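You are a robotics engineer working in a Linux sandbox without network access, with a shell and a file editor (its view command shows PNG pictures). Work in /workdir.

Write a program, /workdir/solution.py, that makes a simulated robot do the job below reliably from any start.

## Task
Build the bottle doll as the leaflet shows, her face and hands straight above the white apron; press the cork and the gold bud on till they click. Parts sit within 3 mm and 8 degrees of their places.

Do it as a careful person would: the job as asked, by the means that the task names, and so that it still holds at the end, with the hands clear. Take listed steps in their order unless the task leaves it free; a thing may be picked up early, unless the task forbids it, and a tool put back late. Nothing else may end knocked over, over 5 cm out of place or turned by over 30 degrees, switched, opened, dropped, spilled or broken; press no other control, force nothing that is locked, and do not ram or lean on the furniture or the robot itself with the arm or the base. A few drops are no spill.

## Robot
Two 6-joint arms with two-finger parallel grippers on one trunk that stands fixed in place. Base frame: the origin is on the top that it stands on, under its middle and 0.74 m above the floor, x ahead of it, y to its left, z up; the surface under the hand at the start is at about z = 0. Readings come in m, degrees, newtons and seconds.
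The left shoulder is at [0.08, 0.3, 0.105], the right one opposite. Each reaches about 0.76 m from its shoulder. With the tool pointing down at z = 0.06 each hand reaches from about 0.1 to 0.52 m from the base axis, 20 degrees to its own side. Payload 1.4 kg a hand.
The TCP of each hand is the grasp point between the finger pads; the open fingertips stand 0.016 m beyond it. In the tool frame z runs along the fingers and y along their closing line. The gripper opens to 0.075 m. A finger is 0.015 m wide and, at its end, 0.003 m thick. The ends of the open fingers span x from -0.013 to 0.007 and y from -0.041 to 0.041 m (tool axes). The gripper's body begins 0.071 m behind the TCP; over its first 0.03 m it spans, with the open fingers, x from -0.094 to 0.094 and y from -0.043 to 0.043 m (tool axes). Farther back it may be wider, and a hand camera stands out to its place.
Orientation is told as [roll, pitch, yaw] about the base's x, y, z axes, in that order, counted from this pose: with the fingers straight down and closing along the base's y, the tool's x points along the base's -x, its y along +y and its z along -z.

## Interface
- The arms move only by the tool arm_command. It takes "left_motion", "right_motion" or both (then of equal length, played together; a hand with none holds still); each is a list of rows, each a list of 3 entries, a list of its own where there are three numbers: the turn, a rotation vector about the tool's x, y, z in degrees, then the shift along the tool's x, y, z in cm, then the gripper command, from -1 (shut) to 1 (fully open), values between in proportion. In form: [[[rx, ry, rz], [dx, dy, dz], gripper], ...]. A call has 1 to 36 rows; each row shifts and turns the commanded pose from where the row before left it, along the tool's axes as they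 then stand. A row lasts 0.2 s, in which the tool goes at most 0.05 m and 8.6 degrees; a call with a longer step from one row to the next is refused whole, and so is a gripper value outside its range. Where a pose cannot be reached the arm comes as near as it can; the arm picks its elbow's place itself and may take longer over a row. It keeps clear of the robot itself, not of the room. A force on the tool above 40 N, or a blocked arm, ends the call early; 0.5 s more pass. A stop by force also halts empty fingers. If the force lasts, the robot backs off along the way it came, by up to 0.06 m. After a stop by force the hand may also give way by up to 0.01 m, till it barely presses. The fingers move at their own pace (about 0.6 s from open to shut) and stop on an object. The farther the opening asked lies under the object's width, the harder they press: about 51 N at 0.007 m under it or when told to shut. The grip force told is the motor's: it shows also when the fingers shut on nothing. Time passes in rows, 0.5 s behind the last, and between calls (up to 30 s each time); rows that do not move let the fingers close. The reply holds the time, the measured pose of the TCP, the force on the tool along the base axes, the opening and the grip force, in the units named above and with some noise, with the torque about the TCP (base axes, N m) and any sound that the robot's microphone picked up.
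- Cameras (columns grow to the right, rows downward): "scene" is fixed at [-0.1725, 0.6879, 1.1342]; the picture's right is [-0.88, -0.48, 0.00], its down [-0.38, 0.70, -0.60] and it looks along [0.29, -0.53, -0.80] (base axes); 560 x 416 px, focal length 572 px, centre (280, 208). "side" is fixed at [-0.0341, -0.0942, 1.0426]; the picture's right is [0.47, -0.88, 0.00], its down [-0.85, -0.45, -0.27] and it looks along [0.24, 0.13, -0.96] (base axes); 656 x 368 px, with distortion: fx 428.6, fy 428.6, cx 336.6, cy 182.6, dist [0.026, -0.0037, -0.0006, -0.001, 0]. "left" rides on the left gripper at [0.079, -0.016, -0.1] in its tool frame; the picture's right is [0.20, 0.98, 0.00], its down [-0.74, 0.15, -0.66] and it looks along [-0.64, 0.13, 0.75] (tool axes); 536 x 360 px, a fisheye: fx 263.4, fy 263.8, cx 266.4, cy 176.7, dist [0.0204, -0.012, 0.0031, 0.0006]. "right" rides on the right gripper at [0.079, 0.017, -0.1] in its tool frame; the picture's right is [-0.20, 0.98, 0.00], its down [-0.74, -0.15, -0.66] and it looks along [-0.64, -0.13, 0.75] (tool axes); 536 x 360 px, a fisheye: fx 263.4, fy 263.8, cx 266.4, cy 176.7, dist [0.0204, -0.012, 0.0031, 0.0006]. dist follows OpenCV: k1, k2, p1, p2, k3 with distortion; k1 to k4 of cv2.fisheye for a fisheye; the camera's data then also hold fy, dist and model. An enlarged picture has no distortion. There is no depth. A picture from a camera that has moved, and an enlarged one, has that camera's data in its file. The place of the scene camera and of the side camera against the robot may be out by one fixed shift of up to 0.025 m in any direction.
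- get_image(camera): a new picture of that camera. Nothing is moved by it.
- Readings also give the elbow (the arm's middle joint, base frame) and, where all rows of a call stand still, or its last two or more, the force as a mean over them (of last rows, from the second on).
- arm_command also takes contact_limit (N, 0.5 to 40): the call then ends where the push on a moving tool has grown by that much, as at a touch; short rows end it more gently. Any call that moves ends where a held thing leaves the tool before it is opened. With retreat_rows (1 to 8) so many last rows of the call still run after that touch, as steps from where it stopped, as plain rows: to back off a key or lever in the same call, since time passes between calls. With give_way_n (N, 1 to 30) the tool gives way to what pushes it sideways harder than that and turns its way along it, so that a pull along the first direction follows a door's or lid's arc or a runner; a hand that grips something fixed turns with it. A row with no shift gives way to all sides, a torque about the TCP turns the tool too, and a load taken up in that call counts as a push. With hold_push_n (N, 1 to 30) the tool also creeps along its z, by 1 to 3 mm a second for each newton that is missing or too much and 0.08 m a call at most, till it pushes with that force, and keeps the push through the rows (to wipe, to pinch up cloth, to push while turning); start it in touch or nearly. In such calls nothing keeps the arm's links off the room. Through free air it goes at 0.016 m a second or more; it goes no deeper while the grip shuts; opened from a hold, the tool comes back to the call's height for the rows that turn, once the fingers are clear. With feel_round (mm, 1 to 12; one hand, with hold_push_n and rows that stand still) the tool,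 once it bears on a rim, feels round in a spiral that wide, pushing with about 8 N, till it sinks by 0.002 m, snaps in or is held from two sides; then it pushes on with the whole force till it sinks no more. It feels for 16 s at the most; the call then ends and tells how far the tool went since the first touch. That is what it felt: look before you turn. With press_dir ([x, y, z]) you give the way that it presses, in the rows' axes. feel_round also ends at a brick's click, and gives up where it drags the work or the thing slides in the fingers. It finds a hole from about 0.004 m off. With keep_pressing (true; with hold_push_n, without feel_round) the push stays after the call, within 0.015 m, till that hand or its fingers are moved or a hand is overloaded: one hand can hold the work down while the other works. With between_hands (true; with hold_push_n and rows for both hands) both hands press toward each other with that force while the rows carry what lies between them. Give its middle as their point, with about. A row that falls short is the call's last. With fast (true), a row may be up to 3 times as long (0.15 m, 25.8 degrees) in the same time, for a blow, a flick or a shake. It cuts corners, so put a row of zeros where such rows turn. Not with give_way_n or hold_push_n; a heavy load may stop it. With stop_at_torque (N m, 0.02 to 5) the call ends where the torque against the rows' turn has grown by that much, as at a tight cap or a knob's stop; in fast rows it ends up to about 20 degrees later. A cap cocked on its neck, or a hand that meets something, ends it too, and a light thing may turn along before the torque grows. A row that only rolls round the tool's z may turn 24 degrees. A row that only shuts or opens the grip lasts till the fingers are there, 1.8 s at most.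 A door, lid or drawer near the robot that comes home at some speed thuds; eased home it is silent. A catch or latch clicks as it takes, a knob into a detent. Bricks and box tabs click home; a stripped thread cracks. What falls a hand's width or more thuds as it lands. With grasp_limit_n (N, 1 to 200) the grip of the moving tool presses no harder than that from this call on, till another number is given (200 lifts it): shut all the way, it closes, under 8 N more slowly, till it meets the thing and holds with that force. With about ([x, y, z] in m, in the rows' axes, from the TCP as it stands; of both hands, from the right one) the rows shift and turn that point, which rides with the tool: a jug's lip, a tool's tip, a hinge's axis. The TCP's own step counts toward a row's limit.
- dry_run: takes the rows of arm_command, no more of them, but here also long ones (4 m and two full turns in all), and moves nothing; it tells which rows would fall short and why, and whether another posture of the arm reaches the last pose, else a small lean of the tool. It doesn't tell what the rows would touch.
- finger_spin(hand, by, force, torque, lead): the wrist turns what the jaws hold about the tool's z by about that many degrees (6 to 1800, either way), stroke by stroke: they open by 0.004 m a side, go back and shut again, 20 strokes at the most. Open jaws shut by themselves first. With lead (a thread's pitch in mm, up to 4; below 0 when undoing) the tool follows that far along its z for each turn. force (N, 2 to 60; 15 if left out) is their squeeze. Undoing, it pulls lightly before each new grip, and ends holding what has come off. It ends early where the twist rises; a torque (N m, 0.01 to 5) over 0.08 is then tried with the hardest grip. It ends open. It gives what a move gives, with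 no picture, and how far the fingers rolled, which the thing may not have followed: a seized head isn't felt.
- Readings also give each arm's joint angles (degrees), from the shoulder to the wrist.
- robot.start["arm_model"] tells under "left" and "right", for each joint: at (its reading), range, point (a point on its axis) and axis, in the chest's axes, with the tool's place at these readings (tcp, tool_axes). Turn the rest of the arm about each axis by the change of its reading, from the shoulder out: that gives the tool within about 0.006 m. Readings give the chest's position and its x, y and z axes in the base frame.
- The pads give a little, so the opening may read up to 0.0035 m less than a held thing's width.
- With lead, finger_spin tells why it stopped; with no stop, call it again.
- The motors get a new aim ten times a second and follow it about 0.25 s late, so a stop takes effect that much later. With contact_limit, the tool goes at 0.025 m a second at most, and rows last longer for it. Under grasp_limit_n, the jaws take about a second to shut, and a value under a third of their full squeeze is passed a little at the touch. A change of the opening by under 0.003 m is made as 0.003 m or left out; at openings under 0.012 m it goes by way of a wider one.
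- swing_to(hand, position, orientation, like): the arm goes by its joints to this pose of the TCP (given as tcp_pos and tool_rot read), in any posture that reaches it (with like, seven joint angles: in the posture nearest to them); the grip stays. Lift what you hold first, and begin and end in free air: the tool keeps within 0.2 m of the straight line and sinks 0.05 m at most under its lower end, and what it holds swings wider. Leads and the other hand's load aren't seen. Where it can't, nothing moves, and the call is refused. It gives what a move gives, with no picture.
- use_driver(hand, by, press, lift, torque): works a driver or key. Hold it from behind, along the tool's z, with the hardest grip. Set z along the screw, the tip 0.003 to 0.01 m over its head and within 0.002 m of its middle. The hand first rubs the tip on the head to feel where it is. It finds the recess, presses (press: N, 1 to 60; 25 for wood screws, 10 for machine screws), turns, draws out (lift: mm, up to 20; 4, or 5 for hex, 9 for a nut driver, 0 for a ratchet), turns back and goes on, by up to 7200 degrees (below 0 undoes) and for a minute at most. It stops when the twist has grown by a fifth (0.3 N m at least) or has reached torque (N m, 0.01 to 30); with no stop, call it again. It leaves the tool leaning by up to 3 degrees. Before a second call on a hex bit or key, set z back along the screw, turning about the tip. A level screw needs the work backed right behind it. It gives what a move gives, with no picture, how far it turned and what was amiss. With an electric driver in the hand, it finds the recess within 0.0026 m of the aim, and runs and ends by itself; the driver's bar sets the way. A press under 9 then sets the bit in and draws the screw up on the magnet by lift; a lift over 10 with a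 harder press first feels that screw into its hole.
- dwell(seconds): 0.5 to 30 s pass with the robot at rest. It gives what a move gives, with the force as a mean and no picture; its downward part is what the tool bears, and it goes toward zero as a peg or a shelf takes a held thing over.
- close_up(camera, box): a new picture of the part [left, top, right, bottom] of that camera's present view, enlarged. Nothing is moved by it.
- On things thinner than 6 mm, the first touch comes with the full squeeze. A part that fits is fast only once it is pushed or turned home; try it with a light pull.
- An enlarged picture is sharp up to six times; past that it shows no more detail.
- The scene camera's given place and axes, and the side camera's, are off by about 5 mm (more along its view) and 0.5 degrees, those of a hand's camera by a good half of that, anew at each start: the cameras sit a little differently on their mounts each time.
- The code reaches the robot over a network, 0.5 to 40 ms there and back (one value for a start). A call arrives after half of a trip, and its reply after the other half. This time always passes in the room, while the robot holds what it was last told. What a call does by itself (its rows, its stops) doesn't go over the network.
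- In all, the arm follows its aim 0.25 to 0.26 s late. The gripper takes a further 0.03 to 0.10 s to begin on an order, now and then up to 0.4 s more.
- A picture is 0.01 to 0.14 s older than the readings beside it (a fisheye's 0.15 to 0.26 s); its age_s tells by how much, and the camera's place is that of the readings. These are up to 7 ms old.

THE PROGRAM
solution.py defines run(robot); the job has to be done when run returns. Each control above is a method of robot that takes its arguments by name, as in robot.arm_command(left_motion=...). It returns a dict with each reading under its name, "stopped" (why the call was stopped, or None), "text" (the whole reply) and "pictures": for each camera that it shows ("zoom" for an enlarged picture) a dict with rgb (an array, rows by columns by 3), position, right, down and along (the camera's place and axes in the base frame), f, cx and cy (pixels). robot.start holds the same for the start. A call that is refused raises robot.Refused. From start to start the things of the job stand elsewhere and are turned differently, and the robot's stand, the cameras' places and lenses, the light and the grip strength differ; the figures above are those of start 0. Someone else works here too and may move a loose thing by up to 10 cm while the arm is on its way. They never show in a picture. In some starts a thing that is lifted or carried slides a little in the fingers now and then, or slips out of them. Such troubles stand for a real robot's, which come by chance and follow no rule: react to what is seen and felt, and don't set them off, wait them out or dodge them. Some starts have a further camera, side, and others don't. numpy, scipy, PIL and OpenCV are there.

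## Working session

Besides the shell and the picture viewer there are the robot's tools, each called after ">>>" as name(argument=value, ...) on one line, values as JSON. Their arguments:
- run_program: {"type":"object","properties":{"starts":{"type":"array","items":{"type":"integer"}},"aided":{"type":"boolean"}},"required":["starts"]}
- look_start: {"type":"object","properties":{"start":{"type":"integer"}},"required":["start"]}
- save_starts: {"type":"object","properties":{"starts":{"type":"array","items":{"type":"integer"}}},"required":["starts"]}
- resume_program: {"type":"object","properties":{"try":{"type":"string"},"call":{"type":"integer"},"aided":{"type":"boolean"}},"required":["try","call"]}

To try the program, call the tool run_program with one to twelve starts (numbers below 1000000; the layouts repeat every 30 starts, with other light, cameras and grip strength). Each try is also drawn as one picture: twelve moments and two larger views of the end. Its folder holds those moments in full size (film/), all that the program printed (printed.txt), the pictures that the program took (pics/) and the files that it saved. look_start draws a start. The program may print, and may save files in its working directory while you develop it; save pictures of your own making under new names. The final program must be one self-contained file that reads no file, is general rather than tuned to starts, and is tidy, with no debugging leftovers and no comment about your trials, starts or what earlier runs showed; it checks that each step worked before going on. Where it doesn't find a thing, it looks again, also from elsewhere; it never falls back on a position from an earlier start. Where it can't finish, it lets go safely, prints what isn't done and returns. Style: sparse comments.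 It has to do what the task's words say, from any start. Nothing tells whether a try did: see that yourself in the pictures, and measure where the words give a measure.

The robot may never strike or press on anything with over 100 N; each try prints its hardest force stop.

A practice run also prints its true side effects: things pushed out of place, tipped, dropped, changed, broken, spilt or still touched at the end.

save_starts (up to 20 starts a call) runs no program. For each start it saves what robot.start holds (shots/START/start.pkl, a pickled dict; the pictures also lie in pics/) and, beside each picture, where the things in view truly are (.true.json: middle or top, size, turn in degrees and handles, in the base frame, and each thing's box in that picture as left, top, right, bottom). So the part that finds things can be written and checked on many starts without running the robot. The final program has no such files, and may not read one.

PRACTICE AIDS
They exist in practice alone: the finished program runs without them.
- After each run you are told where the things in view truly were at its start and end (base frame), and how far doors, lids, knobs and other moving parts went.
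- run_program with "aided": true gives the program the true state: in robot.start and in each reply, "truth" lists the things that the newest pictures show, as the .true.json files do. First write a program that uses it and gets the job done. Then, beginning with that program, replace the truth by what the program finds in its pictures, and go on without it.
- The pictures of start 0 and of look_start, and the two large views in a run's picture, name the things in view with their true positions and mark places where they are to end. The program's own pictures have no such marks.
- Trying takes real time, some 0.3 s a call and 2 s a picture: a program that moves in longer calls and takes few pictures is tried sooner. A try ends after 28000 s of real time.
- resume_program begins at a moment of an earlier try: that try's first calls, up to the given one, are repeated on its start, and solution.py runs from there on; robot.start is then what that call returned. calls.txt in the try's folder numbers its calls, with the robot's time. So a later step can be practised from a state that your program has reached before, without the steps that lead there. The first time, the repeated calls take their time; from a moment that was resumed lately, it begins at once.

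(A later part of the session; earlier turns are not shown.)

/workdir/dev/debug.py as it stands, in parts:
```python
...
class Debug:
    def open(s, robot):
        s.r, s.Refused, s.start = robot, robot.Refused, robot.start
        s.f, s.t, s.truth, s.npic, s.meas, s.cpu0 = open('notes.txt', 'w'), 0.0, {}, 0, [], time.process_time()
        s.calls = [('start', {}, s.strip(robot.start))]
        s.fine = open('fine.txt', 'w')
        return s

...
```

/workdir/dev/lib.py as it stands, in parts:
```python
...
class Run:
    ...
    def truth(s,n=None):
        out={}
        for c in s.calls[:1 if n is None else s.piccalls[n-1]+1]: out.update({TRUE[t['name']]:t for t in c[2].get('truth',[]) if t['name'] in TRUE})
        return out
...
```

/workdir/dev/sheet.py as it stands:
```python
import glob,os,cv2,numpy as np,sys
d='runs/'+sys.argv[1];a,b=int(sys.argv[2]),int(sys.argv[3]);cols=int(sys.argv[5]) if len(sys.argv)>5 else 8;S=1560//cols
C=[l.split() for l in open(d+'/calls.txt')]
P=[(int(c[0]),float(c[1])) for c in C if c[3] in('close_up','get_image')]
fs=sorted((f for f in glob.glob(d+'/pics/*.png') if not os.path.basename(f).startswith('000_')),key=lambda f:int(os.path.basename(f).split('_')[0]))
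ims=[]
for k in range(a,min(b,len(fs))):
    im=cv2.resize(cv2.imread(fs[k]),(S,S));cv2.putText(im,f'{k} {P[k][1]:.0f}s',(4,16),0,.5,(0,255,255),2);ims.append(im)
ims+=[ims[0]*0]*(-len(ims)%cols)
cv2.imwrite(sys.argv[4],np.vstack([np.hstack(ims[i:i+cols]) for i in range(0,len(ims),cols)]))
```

View /tmp/a.png

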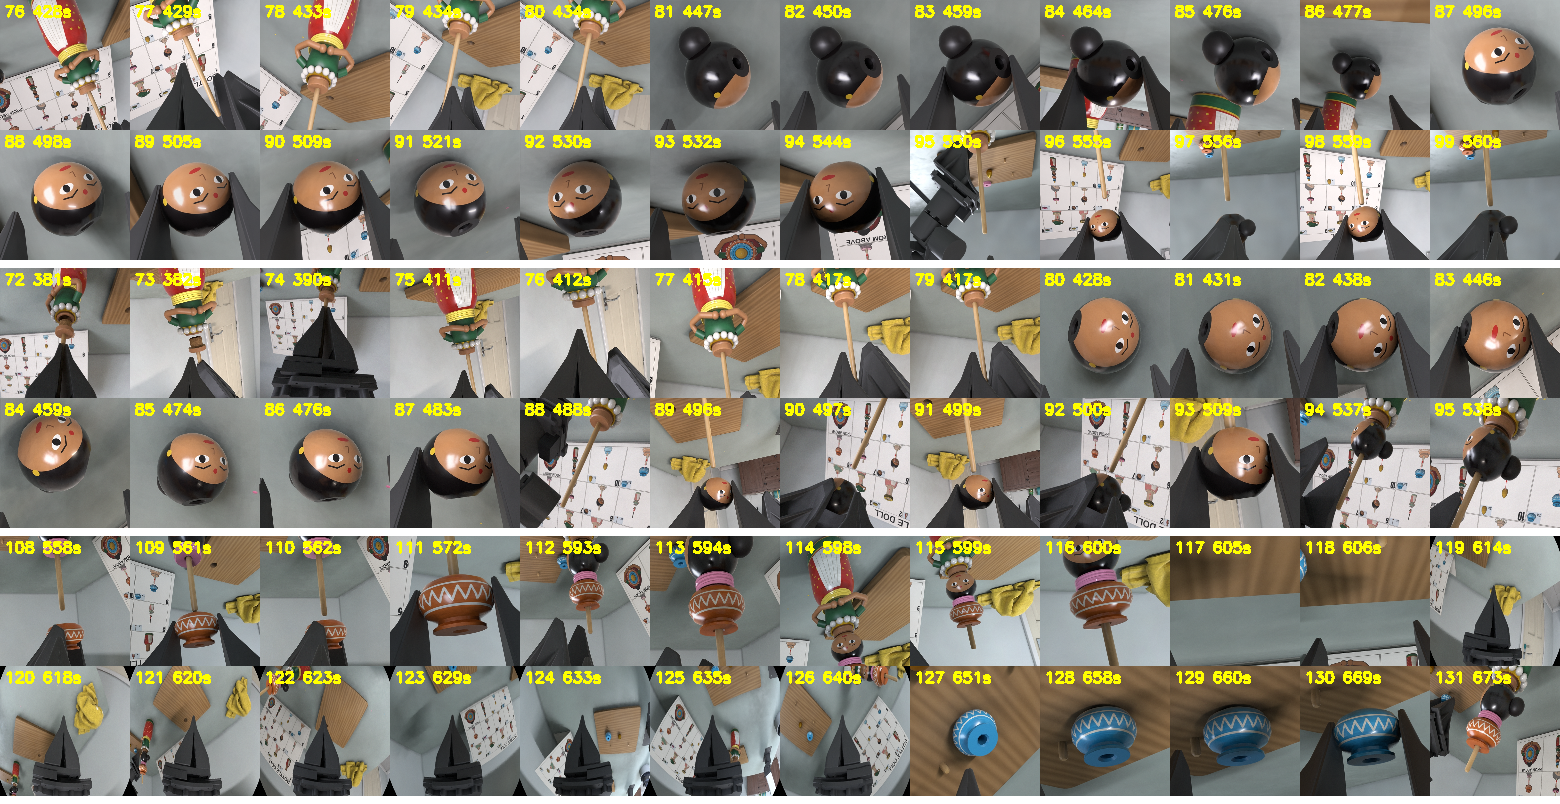

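View /tmp/b.png

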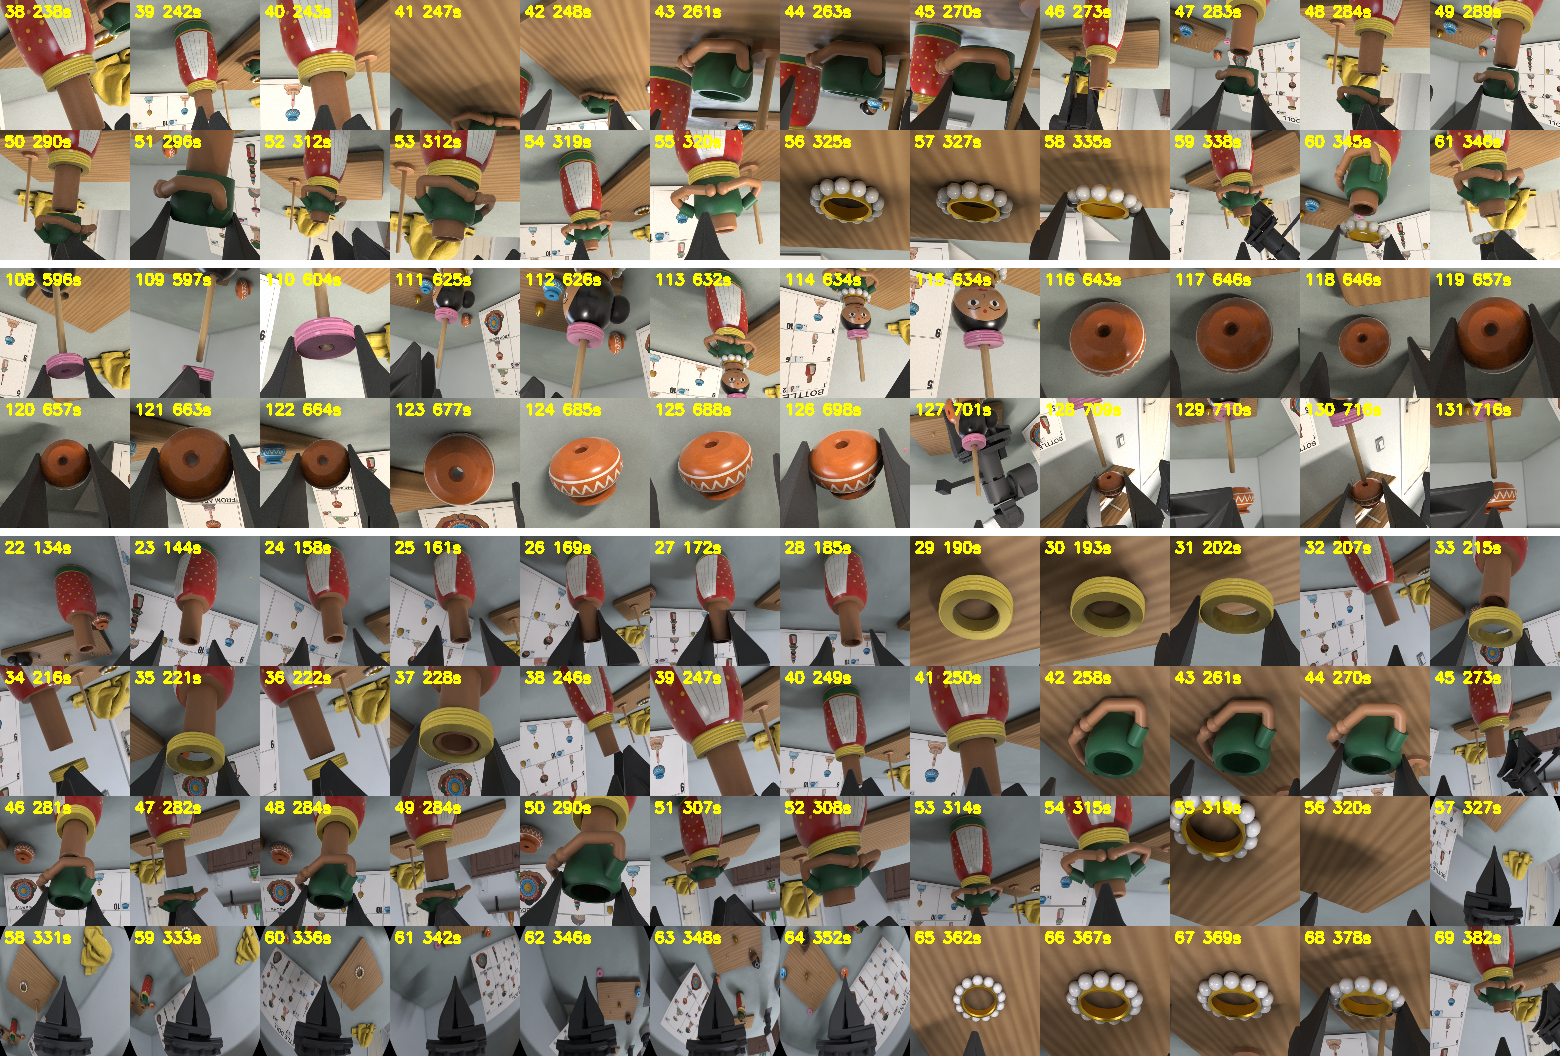

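```bash
cd /workdir; python3 - <<'EOF'
exec(open('/workdir/dev/lib.py').read())
r=Run('runs/028_start347')
for i in range(385,393):
    n,k,rep=r.calls[i]
    if 'right_tcp_pos' in rep: print(i,n,rep['t'],np.array(rep['right_tcp_pos'])*1000,rep['right_tool_rot'],rep['right_contact_force'],rep['right_ft_torque'],rep['right_joint angles'])
print({k:(np.array(v['centre'])*1000).round(0).tolist() for k,v in r.truth(112).items()})
EOF
python3 dev/sheet.py 028_start347 110 115 /tmp/s1.png 8; python3 dev/sheet.py 029_start349 88 96 /tmp/s2.png 8; python3 dev/sheet.py 029_start350 88 96 /tmp/s3.png 8;  python3 dev/sheet.py 029_start351 103 111 /tmp/s4.png 8; python3 - <<'EOF'
import cv2,numpy as np
cv2.imwrite('/tmp/a.png',np.vstack([cv2.imread(f'/tmp/s{k}.png') for k in (1,2,3,4)]))
EOF
sed -n 1,135p src/h_plan.py
```

```text
385 arm_command 598.5 [ 298.3 -265.9   76.3] [1.3, -46.7, -16.7] [-0.1, 1.1, 0.8] [0.01, 0.06, 0.02] [20.6, -36.5, 0.0, 149.1, 26.5, 115.0, 27.3]
387 arm_command 601.2 [ 320.2 -274.4   53.2] [1.6, -47.2, -17.9] [-0.5, 0.4, 0.5] [0.0, 0.02, -0.01] [16.1, -29.6, 0.0, 152.2, 14.8, 112.8, 24.4]
389 arm_command 603.3 [ 334.8 -276.6   39.9] [1.5, -47.1, -17.8] [-1.5, -0.1, 0.2] [0.06, -0.03, 0.02] [14.3, -23.9, 0.0, 152.7, 8.2, 111.6, 22.9]
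390 arm_command 604.3 [ 335.  -276.3   39.9] [1.3, -47.2, -17.6] [-1.3, -0.6, 2.1] [0.08, 0.06, -0.03] [14.4, -23.8, 0.0, 152.7, 8.0, 111.6, 22.8]
391 arm_command 605.2 [ 336.4 -276.5   39.7] [1.6, -47.6, -17.7] [0.3, 0.0, 2.5] [0.09, 0.04, -0.01] [14.4, -23.7, 0.0, 153.0, 7.2, 111.7, 22.7]
392 arm_command 607.7 [ 299.5 -269.    70. ] [0.9, -46.4, -17.3] [0.3, -0.7, -1.0] [0.03, -0.03, 0.05] [19.9, -35.5, 0.0, 150.0, 25.1, 115.1, 27.4]
{'bottle': [298.0, 30.0, 65.0], 'sash': [298.0, 30.0, 85.0], 'bodice': [295.0, 28.0, 105.0], 'necklace': [298.0, 31.0, 123.0], 'head': [303.0, 35.0, 154.0], 'pad': [298.0, 31.0, 176.0], 'large pot': [340.0, -280.0, 32.0], 'small pot': [405.0, -63.0, 14.0], 'cork': [297.0, 31.0, 179.0], 'bud': [268.0, -151.0, 29.0], 'left board': [378.0, 350.0, 9.0], 'right board': [273.0, -153.0, 14.0], 'leaflet': [645.0, 91.0, 133.0]}


# ---------------------------------------------------------------- planning

HOVER, STAND_OFF, LIFT = 16.0, 48.0, 32.0
FRONT = -140 * DEG


@lru_cache(maxsize=None)
def grips_on(part, makeshift):
    """Tool poses in the part's frame, with a cost for gripping near the edge of the pads.

    makeshift: a pot may also be gripped aslant or end to end, which will do to get it out of a corner.
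    """
    seats = [(7 - m, 16 - m, m) for m in (10, 8, 6.5, 5.2, 4.2, 3.3)] + [(-0.5, 16 - m, m) for m in (7, 5.5, 4.4)]
    seats = np.array([s for s in seats if s[2] > (4 if part.holds[0] > 8 else 0) and s[2] > (7.5 if part.holds[0] > 22 else 0)])
    slants = [0, 28, -28, 50, -50] if "black" in part.paints else [0]
    slants = np.array(slants + [23, -23, 45, -45, 67, -67, 90] * (makeshift and part.lies > 100 * DEG)) * DEG
    turn, slant, lean, height, k = grid(spaced(0, 345, 15) * DEG, slants, spaced(-180, 172.5, 7.5) * DEG, part.holds, range(len(seats)))
    if "green" in part.paints:
        turn = np.where(np.sin(turn) >= 0, 1, -1) * np.pi / 2 + wrap(2 * turn + np.pi) / 4.5
    R = rotz(turn) @ rot(np.outer(slant, EX)) @ tool_rot(0, lean)
    x, z, margin = seats[k].T
    G = pose(R, np.outer(height, EZ) - x[:, None] * R[..., 0] - z[:, None] * R[..., 2])
    return G, 4 / margin + 0.3 * np.abs(slant) + 0.004 * (height - part.holds[0])


def own_room(part, G, gap):
    """For each grip, how far the hand keeps off the part itself with the fingers that far apart."""
    X = apply(inv(G), part.shape.points)
    i, j = np.nonzero((np.abs(X[..., 1]) > gap / 2 - 4) | (X[..., 2] < -50))
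    room = np.full(len(G), 4.0)
    np.minimum.at(room, i, hand_shape(round(gap)).distance(X[i, j]))
    return room


def outward(side, point):
    return bearing(point - foot_of(side))


def backed(T, distances):
    return shifted(T, -np.multiply.outer(distances, T[:3, 2]))


def cheapest(cost, most):
    order = np.argsort(cost, axis=None)[:most]
    return order[np.isfinite(cost.ravel()[order])]


class Planner:
    def __init__(self, scene):
        self.scene, self.shunned, self.cornered = scene, [], False

    def shun(self, side, T):
        self.shunned.append((side, T))

    def dislike(self, side, T):
        """A cost for hand poses like those in which something has gone wrong."""
        return sum(3 * np.exp((np.sum(T[..., :3, :3] * S[:3, :3], (-1, -2)) - 3) / 0.2 - (norm((T - S)[..., :3, 3]) / 120) ** 2)
                   for hand, S in self.shunned if hand == side)

    def reachable(self, side, T):
        return (self.scene.slack(side, self.scene.joints_for(side, T)) > 2 * DEG).all()

    def posture_cost(self, side, T):
        q = self.scene.joints_for(side, T)
        slack = self.scene.slack(side, q)
        return np.where(slack > 3 * DEG, 4 * DEG / np.maximum(slack, 0.01) + 0.12 * (q[..., 4] ** 2 + q[..., 5] ** 2), np.inf)

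    def body_cost(self, side, T):
        """A cost for hand poses close to the arm's own foot, or with the elbow folded tightly."""
        corners, fold = hand_shape(40).V, self.scene.joints_for(side, T)[..., 2] / DEG
        room = np.minimum(*(off_own_foot(side, apply(T, corners - back * EZ)) for back in (0, STAND_OFF)))
        return np.where(room > 1, np.maximum(25 - room, 0) / 12 + np.maximum(fold - 145, 0) / 8, np.inf)

    def pressing_cost(self, side, T):
        """A cost for how far the soft joints have to be bent to press down from there."""
        q = self.scene.joints_for(side, T)
        asked = pushing(q, side, -24 * EZ)
        return np.where(slack_of(asked) > 3 * DEG, 4 * DEG / np.maximum(slack_of(asked), 0.01) + 5 * np.abs(asked - q).max(-1), np.inf)

    def view(self, side, point, distance, rise, azimuth=None, skip=(), avoid=(), higher=0):
        """A hand pose whose camera sees the point from about that distance, elevation and compass direction.

        higher: how far above the point the hand's own fingers have to leave the view free.
        """
        scene = self.scene
        turn, lean, bank, across = grid(spaced(-135, 135, 15), spaced(-40, 100, 7), [-25, 0, 25], [-0.4, 0, 0.4])
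        R, mount = tool_rot(outward(side, point) + turn * DEG, lean * DEG, bank * DEG), scene.local[side + " camera"]
        rays = np.einsum("nij,nj->ni", R @ mount[:3, :3], unit(np.c_[across, -0.27 + 0 * across, 1 + 0 * across]))
        T = pose(R, point - distance * rays - R @ mount[:3, 3])
        cost = self.posture_cost(side, T) + 3 * np.abs(np.arcsin(-rays[:, 2]) - rise) + 0.6 * np.abs(across)
        cost += 0.25 * norm(scene.joints_for(side, T) - scene.joints(side)) + self.dislike(side, T)
        if azimuth is not None:
            cost += 1.5 * np.abs(wrap(bearing(rays)[:, None] - np.atleast_1d(azimuth))).min(1)
        lowest = apply(T, hand_shape(0).V)[..., 2].min(1)
        cost[(lowest < max(scene.floor + 22, 62)) | (T[:, 0, 3] > (470 if scene.floor else 560))] = np.inf
        balls = np.vstack([scene.thing_balls(side), *[scene.arm_balls(other(side), H) for H in avoid]])
        covers = scene.covers(side, pose(), skip, False) + [(hand_shape(round(scene.gap[other(side)])), H) for H in avoid[:1]]
        probes = point + np.array([[0, 0, 0], [8, 0, 4], [-8, 0, 4], [0, 8, 4], [0, -8, 4]])
        probes[:, 2] = np.maximum(probes[:, 2], scene.support(probes) + 2)
        ring = point + higher * EZ + 13 * rotz(spaced(0, 315, 45) * DEG) @ EX
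        for chunk in np.array_split(cheapest(cost, 900), 30):
            for i in chunk[scene.clearance(side, T[chunk], 0, balls) > 20] if len(chunk) else ():
                eye = (T[i] @ mount)[:3, 3]
                if higher and hand_shape(0, False).blocks(mount[:3, 3], apply(inv(T[i]), ring), 1).any():
                    continue
                if any(s.blocks(apply(inv(H), [eye])[0], apply(inv(H), probes), 0).any() for s, H in covers):
                    continue
                if not len(avoid) or scene.room_beside(other(side), np.array(avoid), T[i]) > 5:
                    return T[i]
        return None

    def open_grips(self, side, name):
        """The grips on a part as it lies that the arm reaches without touching the ground, with their costs."""
        scene, part = self.scene, self.scene.kit[name]
        G, cost = grips_on(part, self.cornered)
        T = scene.where(name)
        keep = (G[:, :3, 2] @ T[2, :3] < (0.1 if name == "cork" or T[2, 3] > 60 else -0.5)) & (G[:, :3, 0] @ T[2, :3] < 0.75)
        G, cost, H = G[keep], cost[keep], T @ G[keep]
        hand = hand_shape(round(part.width + 8))
        keep = (apply(H, hand.V)[..., 2] - hand.V_padding).min(1) > 1
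        G, cost, H = G[keep], cost[keep], H[keep]
        cost = cost + self.posture_cost(side, H) + 0.5 * np.abs(H[:, 2, 1]) + self.dislike(side, H)
        room = np.minimum(*(off_own_foot(side, apply(H, hand.V - back * EZ)) for back in (0, STAND_OFF)))
        keep, cost = np.isfinite(cost) & (room > 1), cost + np.maximum(12 - room, 0) / 12
        G, cost, H = G[keep], cost[keep], H[keep]
        keep = (scene.above_ground(apply(H, hand.V)) - hand.V_padding).min(1, initial=FAR) > 1
        G, cost = G[keep], cost[keep]
        room = np.max([own_room(part, G, part.width + extra) for extra in (8, 22)], 0)
        keep = (own_room(part, G, part.width + 2.5) > -0.2) & (room > 2)
        return G[keep], (cost + 0.2 * (4 - room))[keep]

    def opening_for(self, side, name, H, held_at=None, extras=(22, 14, 8), least=1.0):
        """How wide the fingers can open around the part with the hand at H, or None if they can't get there."""
```

View /tmp/a.png

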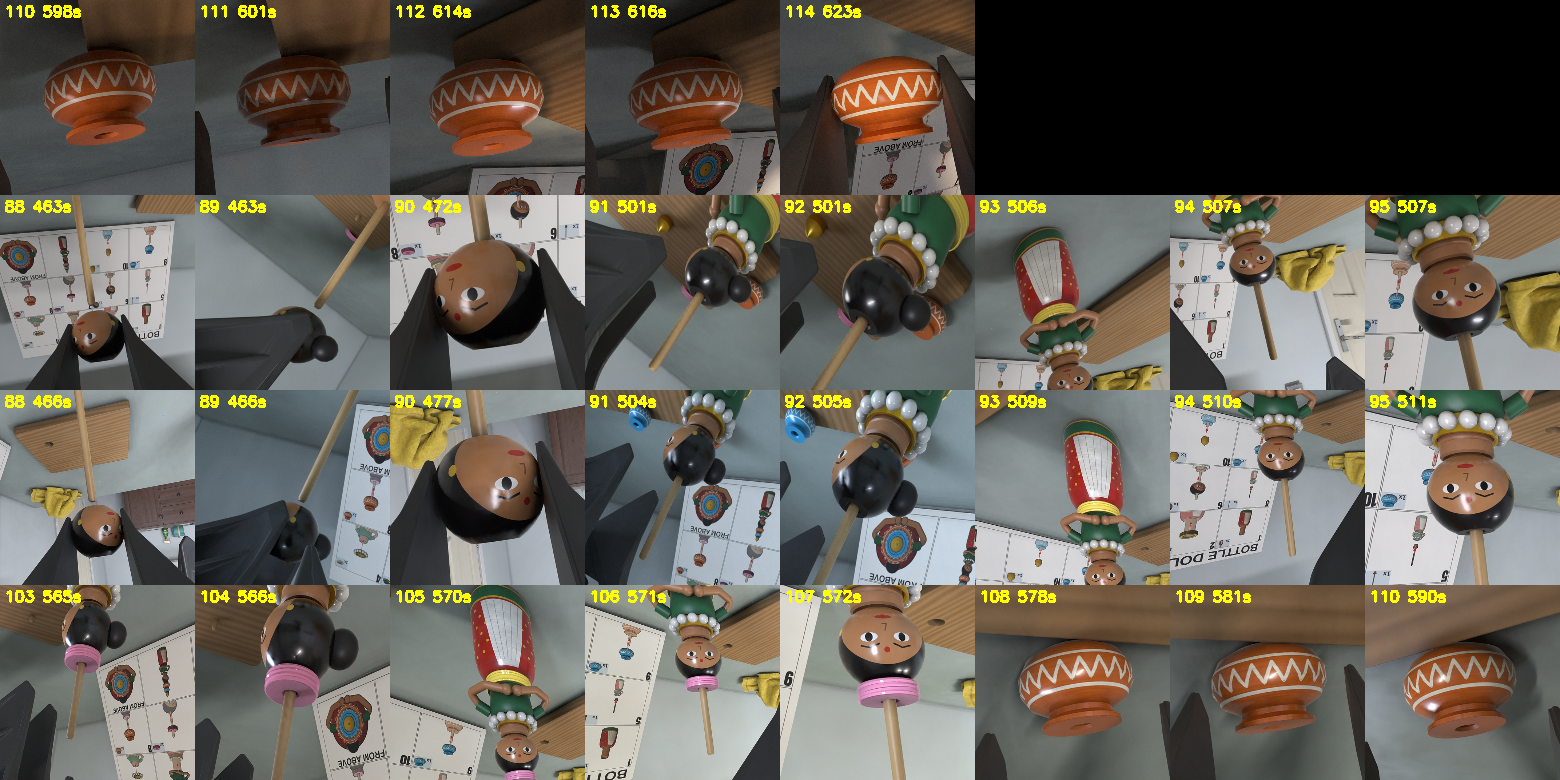

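```bash
cd /workdir && cmp solution.py /tmp/solution_final_029.py && echo "same as tested build" ; python3 -m py_compile solution.py && echo compiles; python3 /tmp/lint.py; wc -l solution.py; echo "--- file access / debug leftovers:"; grep -nE "open\(|pickle|np\.load|imread|imwrite|savez|truth|#D" solution.py; echo "--- imports:"; grep -nE "^\s*(import|from) " solution.py; echo "--- comments:"; grep -nE "#" solution.py | head -80
```

```text
same as tested build
compiles
unused defs ['run']
unused stores ['_']
longest 140 0
8 # Lengths are in mm and angles in radians, except where the robot is spoken to.
111 # ---------------------------------------------------------------- arm kinematics
188 # ---------------------------------------------------------------- cameras
232 # ---------------------------------------------------------------- shapes
234 # Log brightness, red-green and yellow-blue, then their spread: in brightness, in saturation, in hue.
527 # ---------------------------------------------------------------- the kit
656 # Sections through a finger: z, its edges in x, its inner and outer face in y.
676 # ---------------------------------------------------------------- fitting shapes to pictures
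824 # ---------------------------------------------------------------- what is where
826 # An arm's errors: joint zeros, shift and tilt of its foot, sag per N m, and a rest that wanders with posture.
1252 # ---------------------------------------------------------------- moving
1454 # ---------------------------------------------------------------- planning
1749 # ---------------------------------------------------------------- finding things
2030 # ---------------------------------------------------------------- the job
2032 # Poses of the left hand that together overlook its half of the table: x, y, heading, lean, bank.
2037 FLEX = 0.36  # mm that a pressing hand reads too low for each newton
2048 # Getting about
2089 # Looking
2240 # Handling
2445 print(f"The {name} has clicked home." if arm.clicked else f"No click was heard from the {name}.")
2551 # Steps
2646 print(f"Setback: {setback}.")
2664 print("The doll is built.")
2666 print(f"Stopped: {reason}. Not done: " + ", ".join(name for name in job.scene.kit if name not in job.done))
2668 print(f"The hands aren't clear: {job.trouble}.")
2668 solution.py
--- file access / debug leftovers:
--- imports:
1:from functools import lru_cache
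3:import cv2
4:import numpy as np
5:from scipy.spatial import ConvexHull
6:from scipy.spatial.transform import Rotation
--- comments:
8:# Lengths are in mm and angles in radians, except where the robot is spoken to.
111:# ---------------------------------------------------------------- arm kinematics
188:# ---------------------------------------------------------------- cameras
232:# ---------------------------------------------------------------- shapes
234:# Log brightness, red-green and yellow-blue, then their spread: in brightness, in saturation, in hue.
527:# ---------------------------------------------------------------- the kit
656:# Sections through a finger: z, its edges in x, its inner and outer face in y.
676:# ---------------------------------------------------------------- fitting shapes to pictures
824:# ---------------------------------------------------------------- what is where
826:# An arm's errors: joint zeros, shift and tilt of its foot, sag per N m, and a rest that wanders with posture.
1252:# ---------------------------------------------------------------- moving
1454:# ---------------------------------------------------------------- planning
1749:# ---------------------------------------------------------------- finding things
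2030:# ---------------------------------------------------------------- the job
2032:# Poses of the left hand that together overlook its half of the table: x, y, heading, lean, bank.
2037:FLEX = 0.36  # mm that a pressing hand reads too low for each newton
2048:    # Getting about
2089:    # Looking
2240:    # Handling
2551:    # Steps
```

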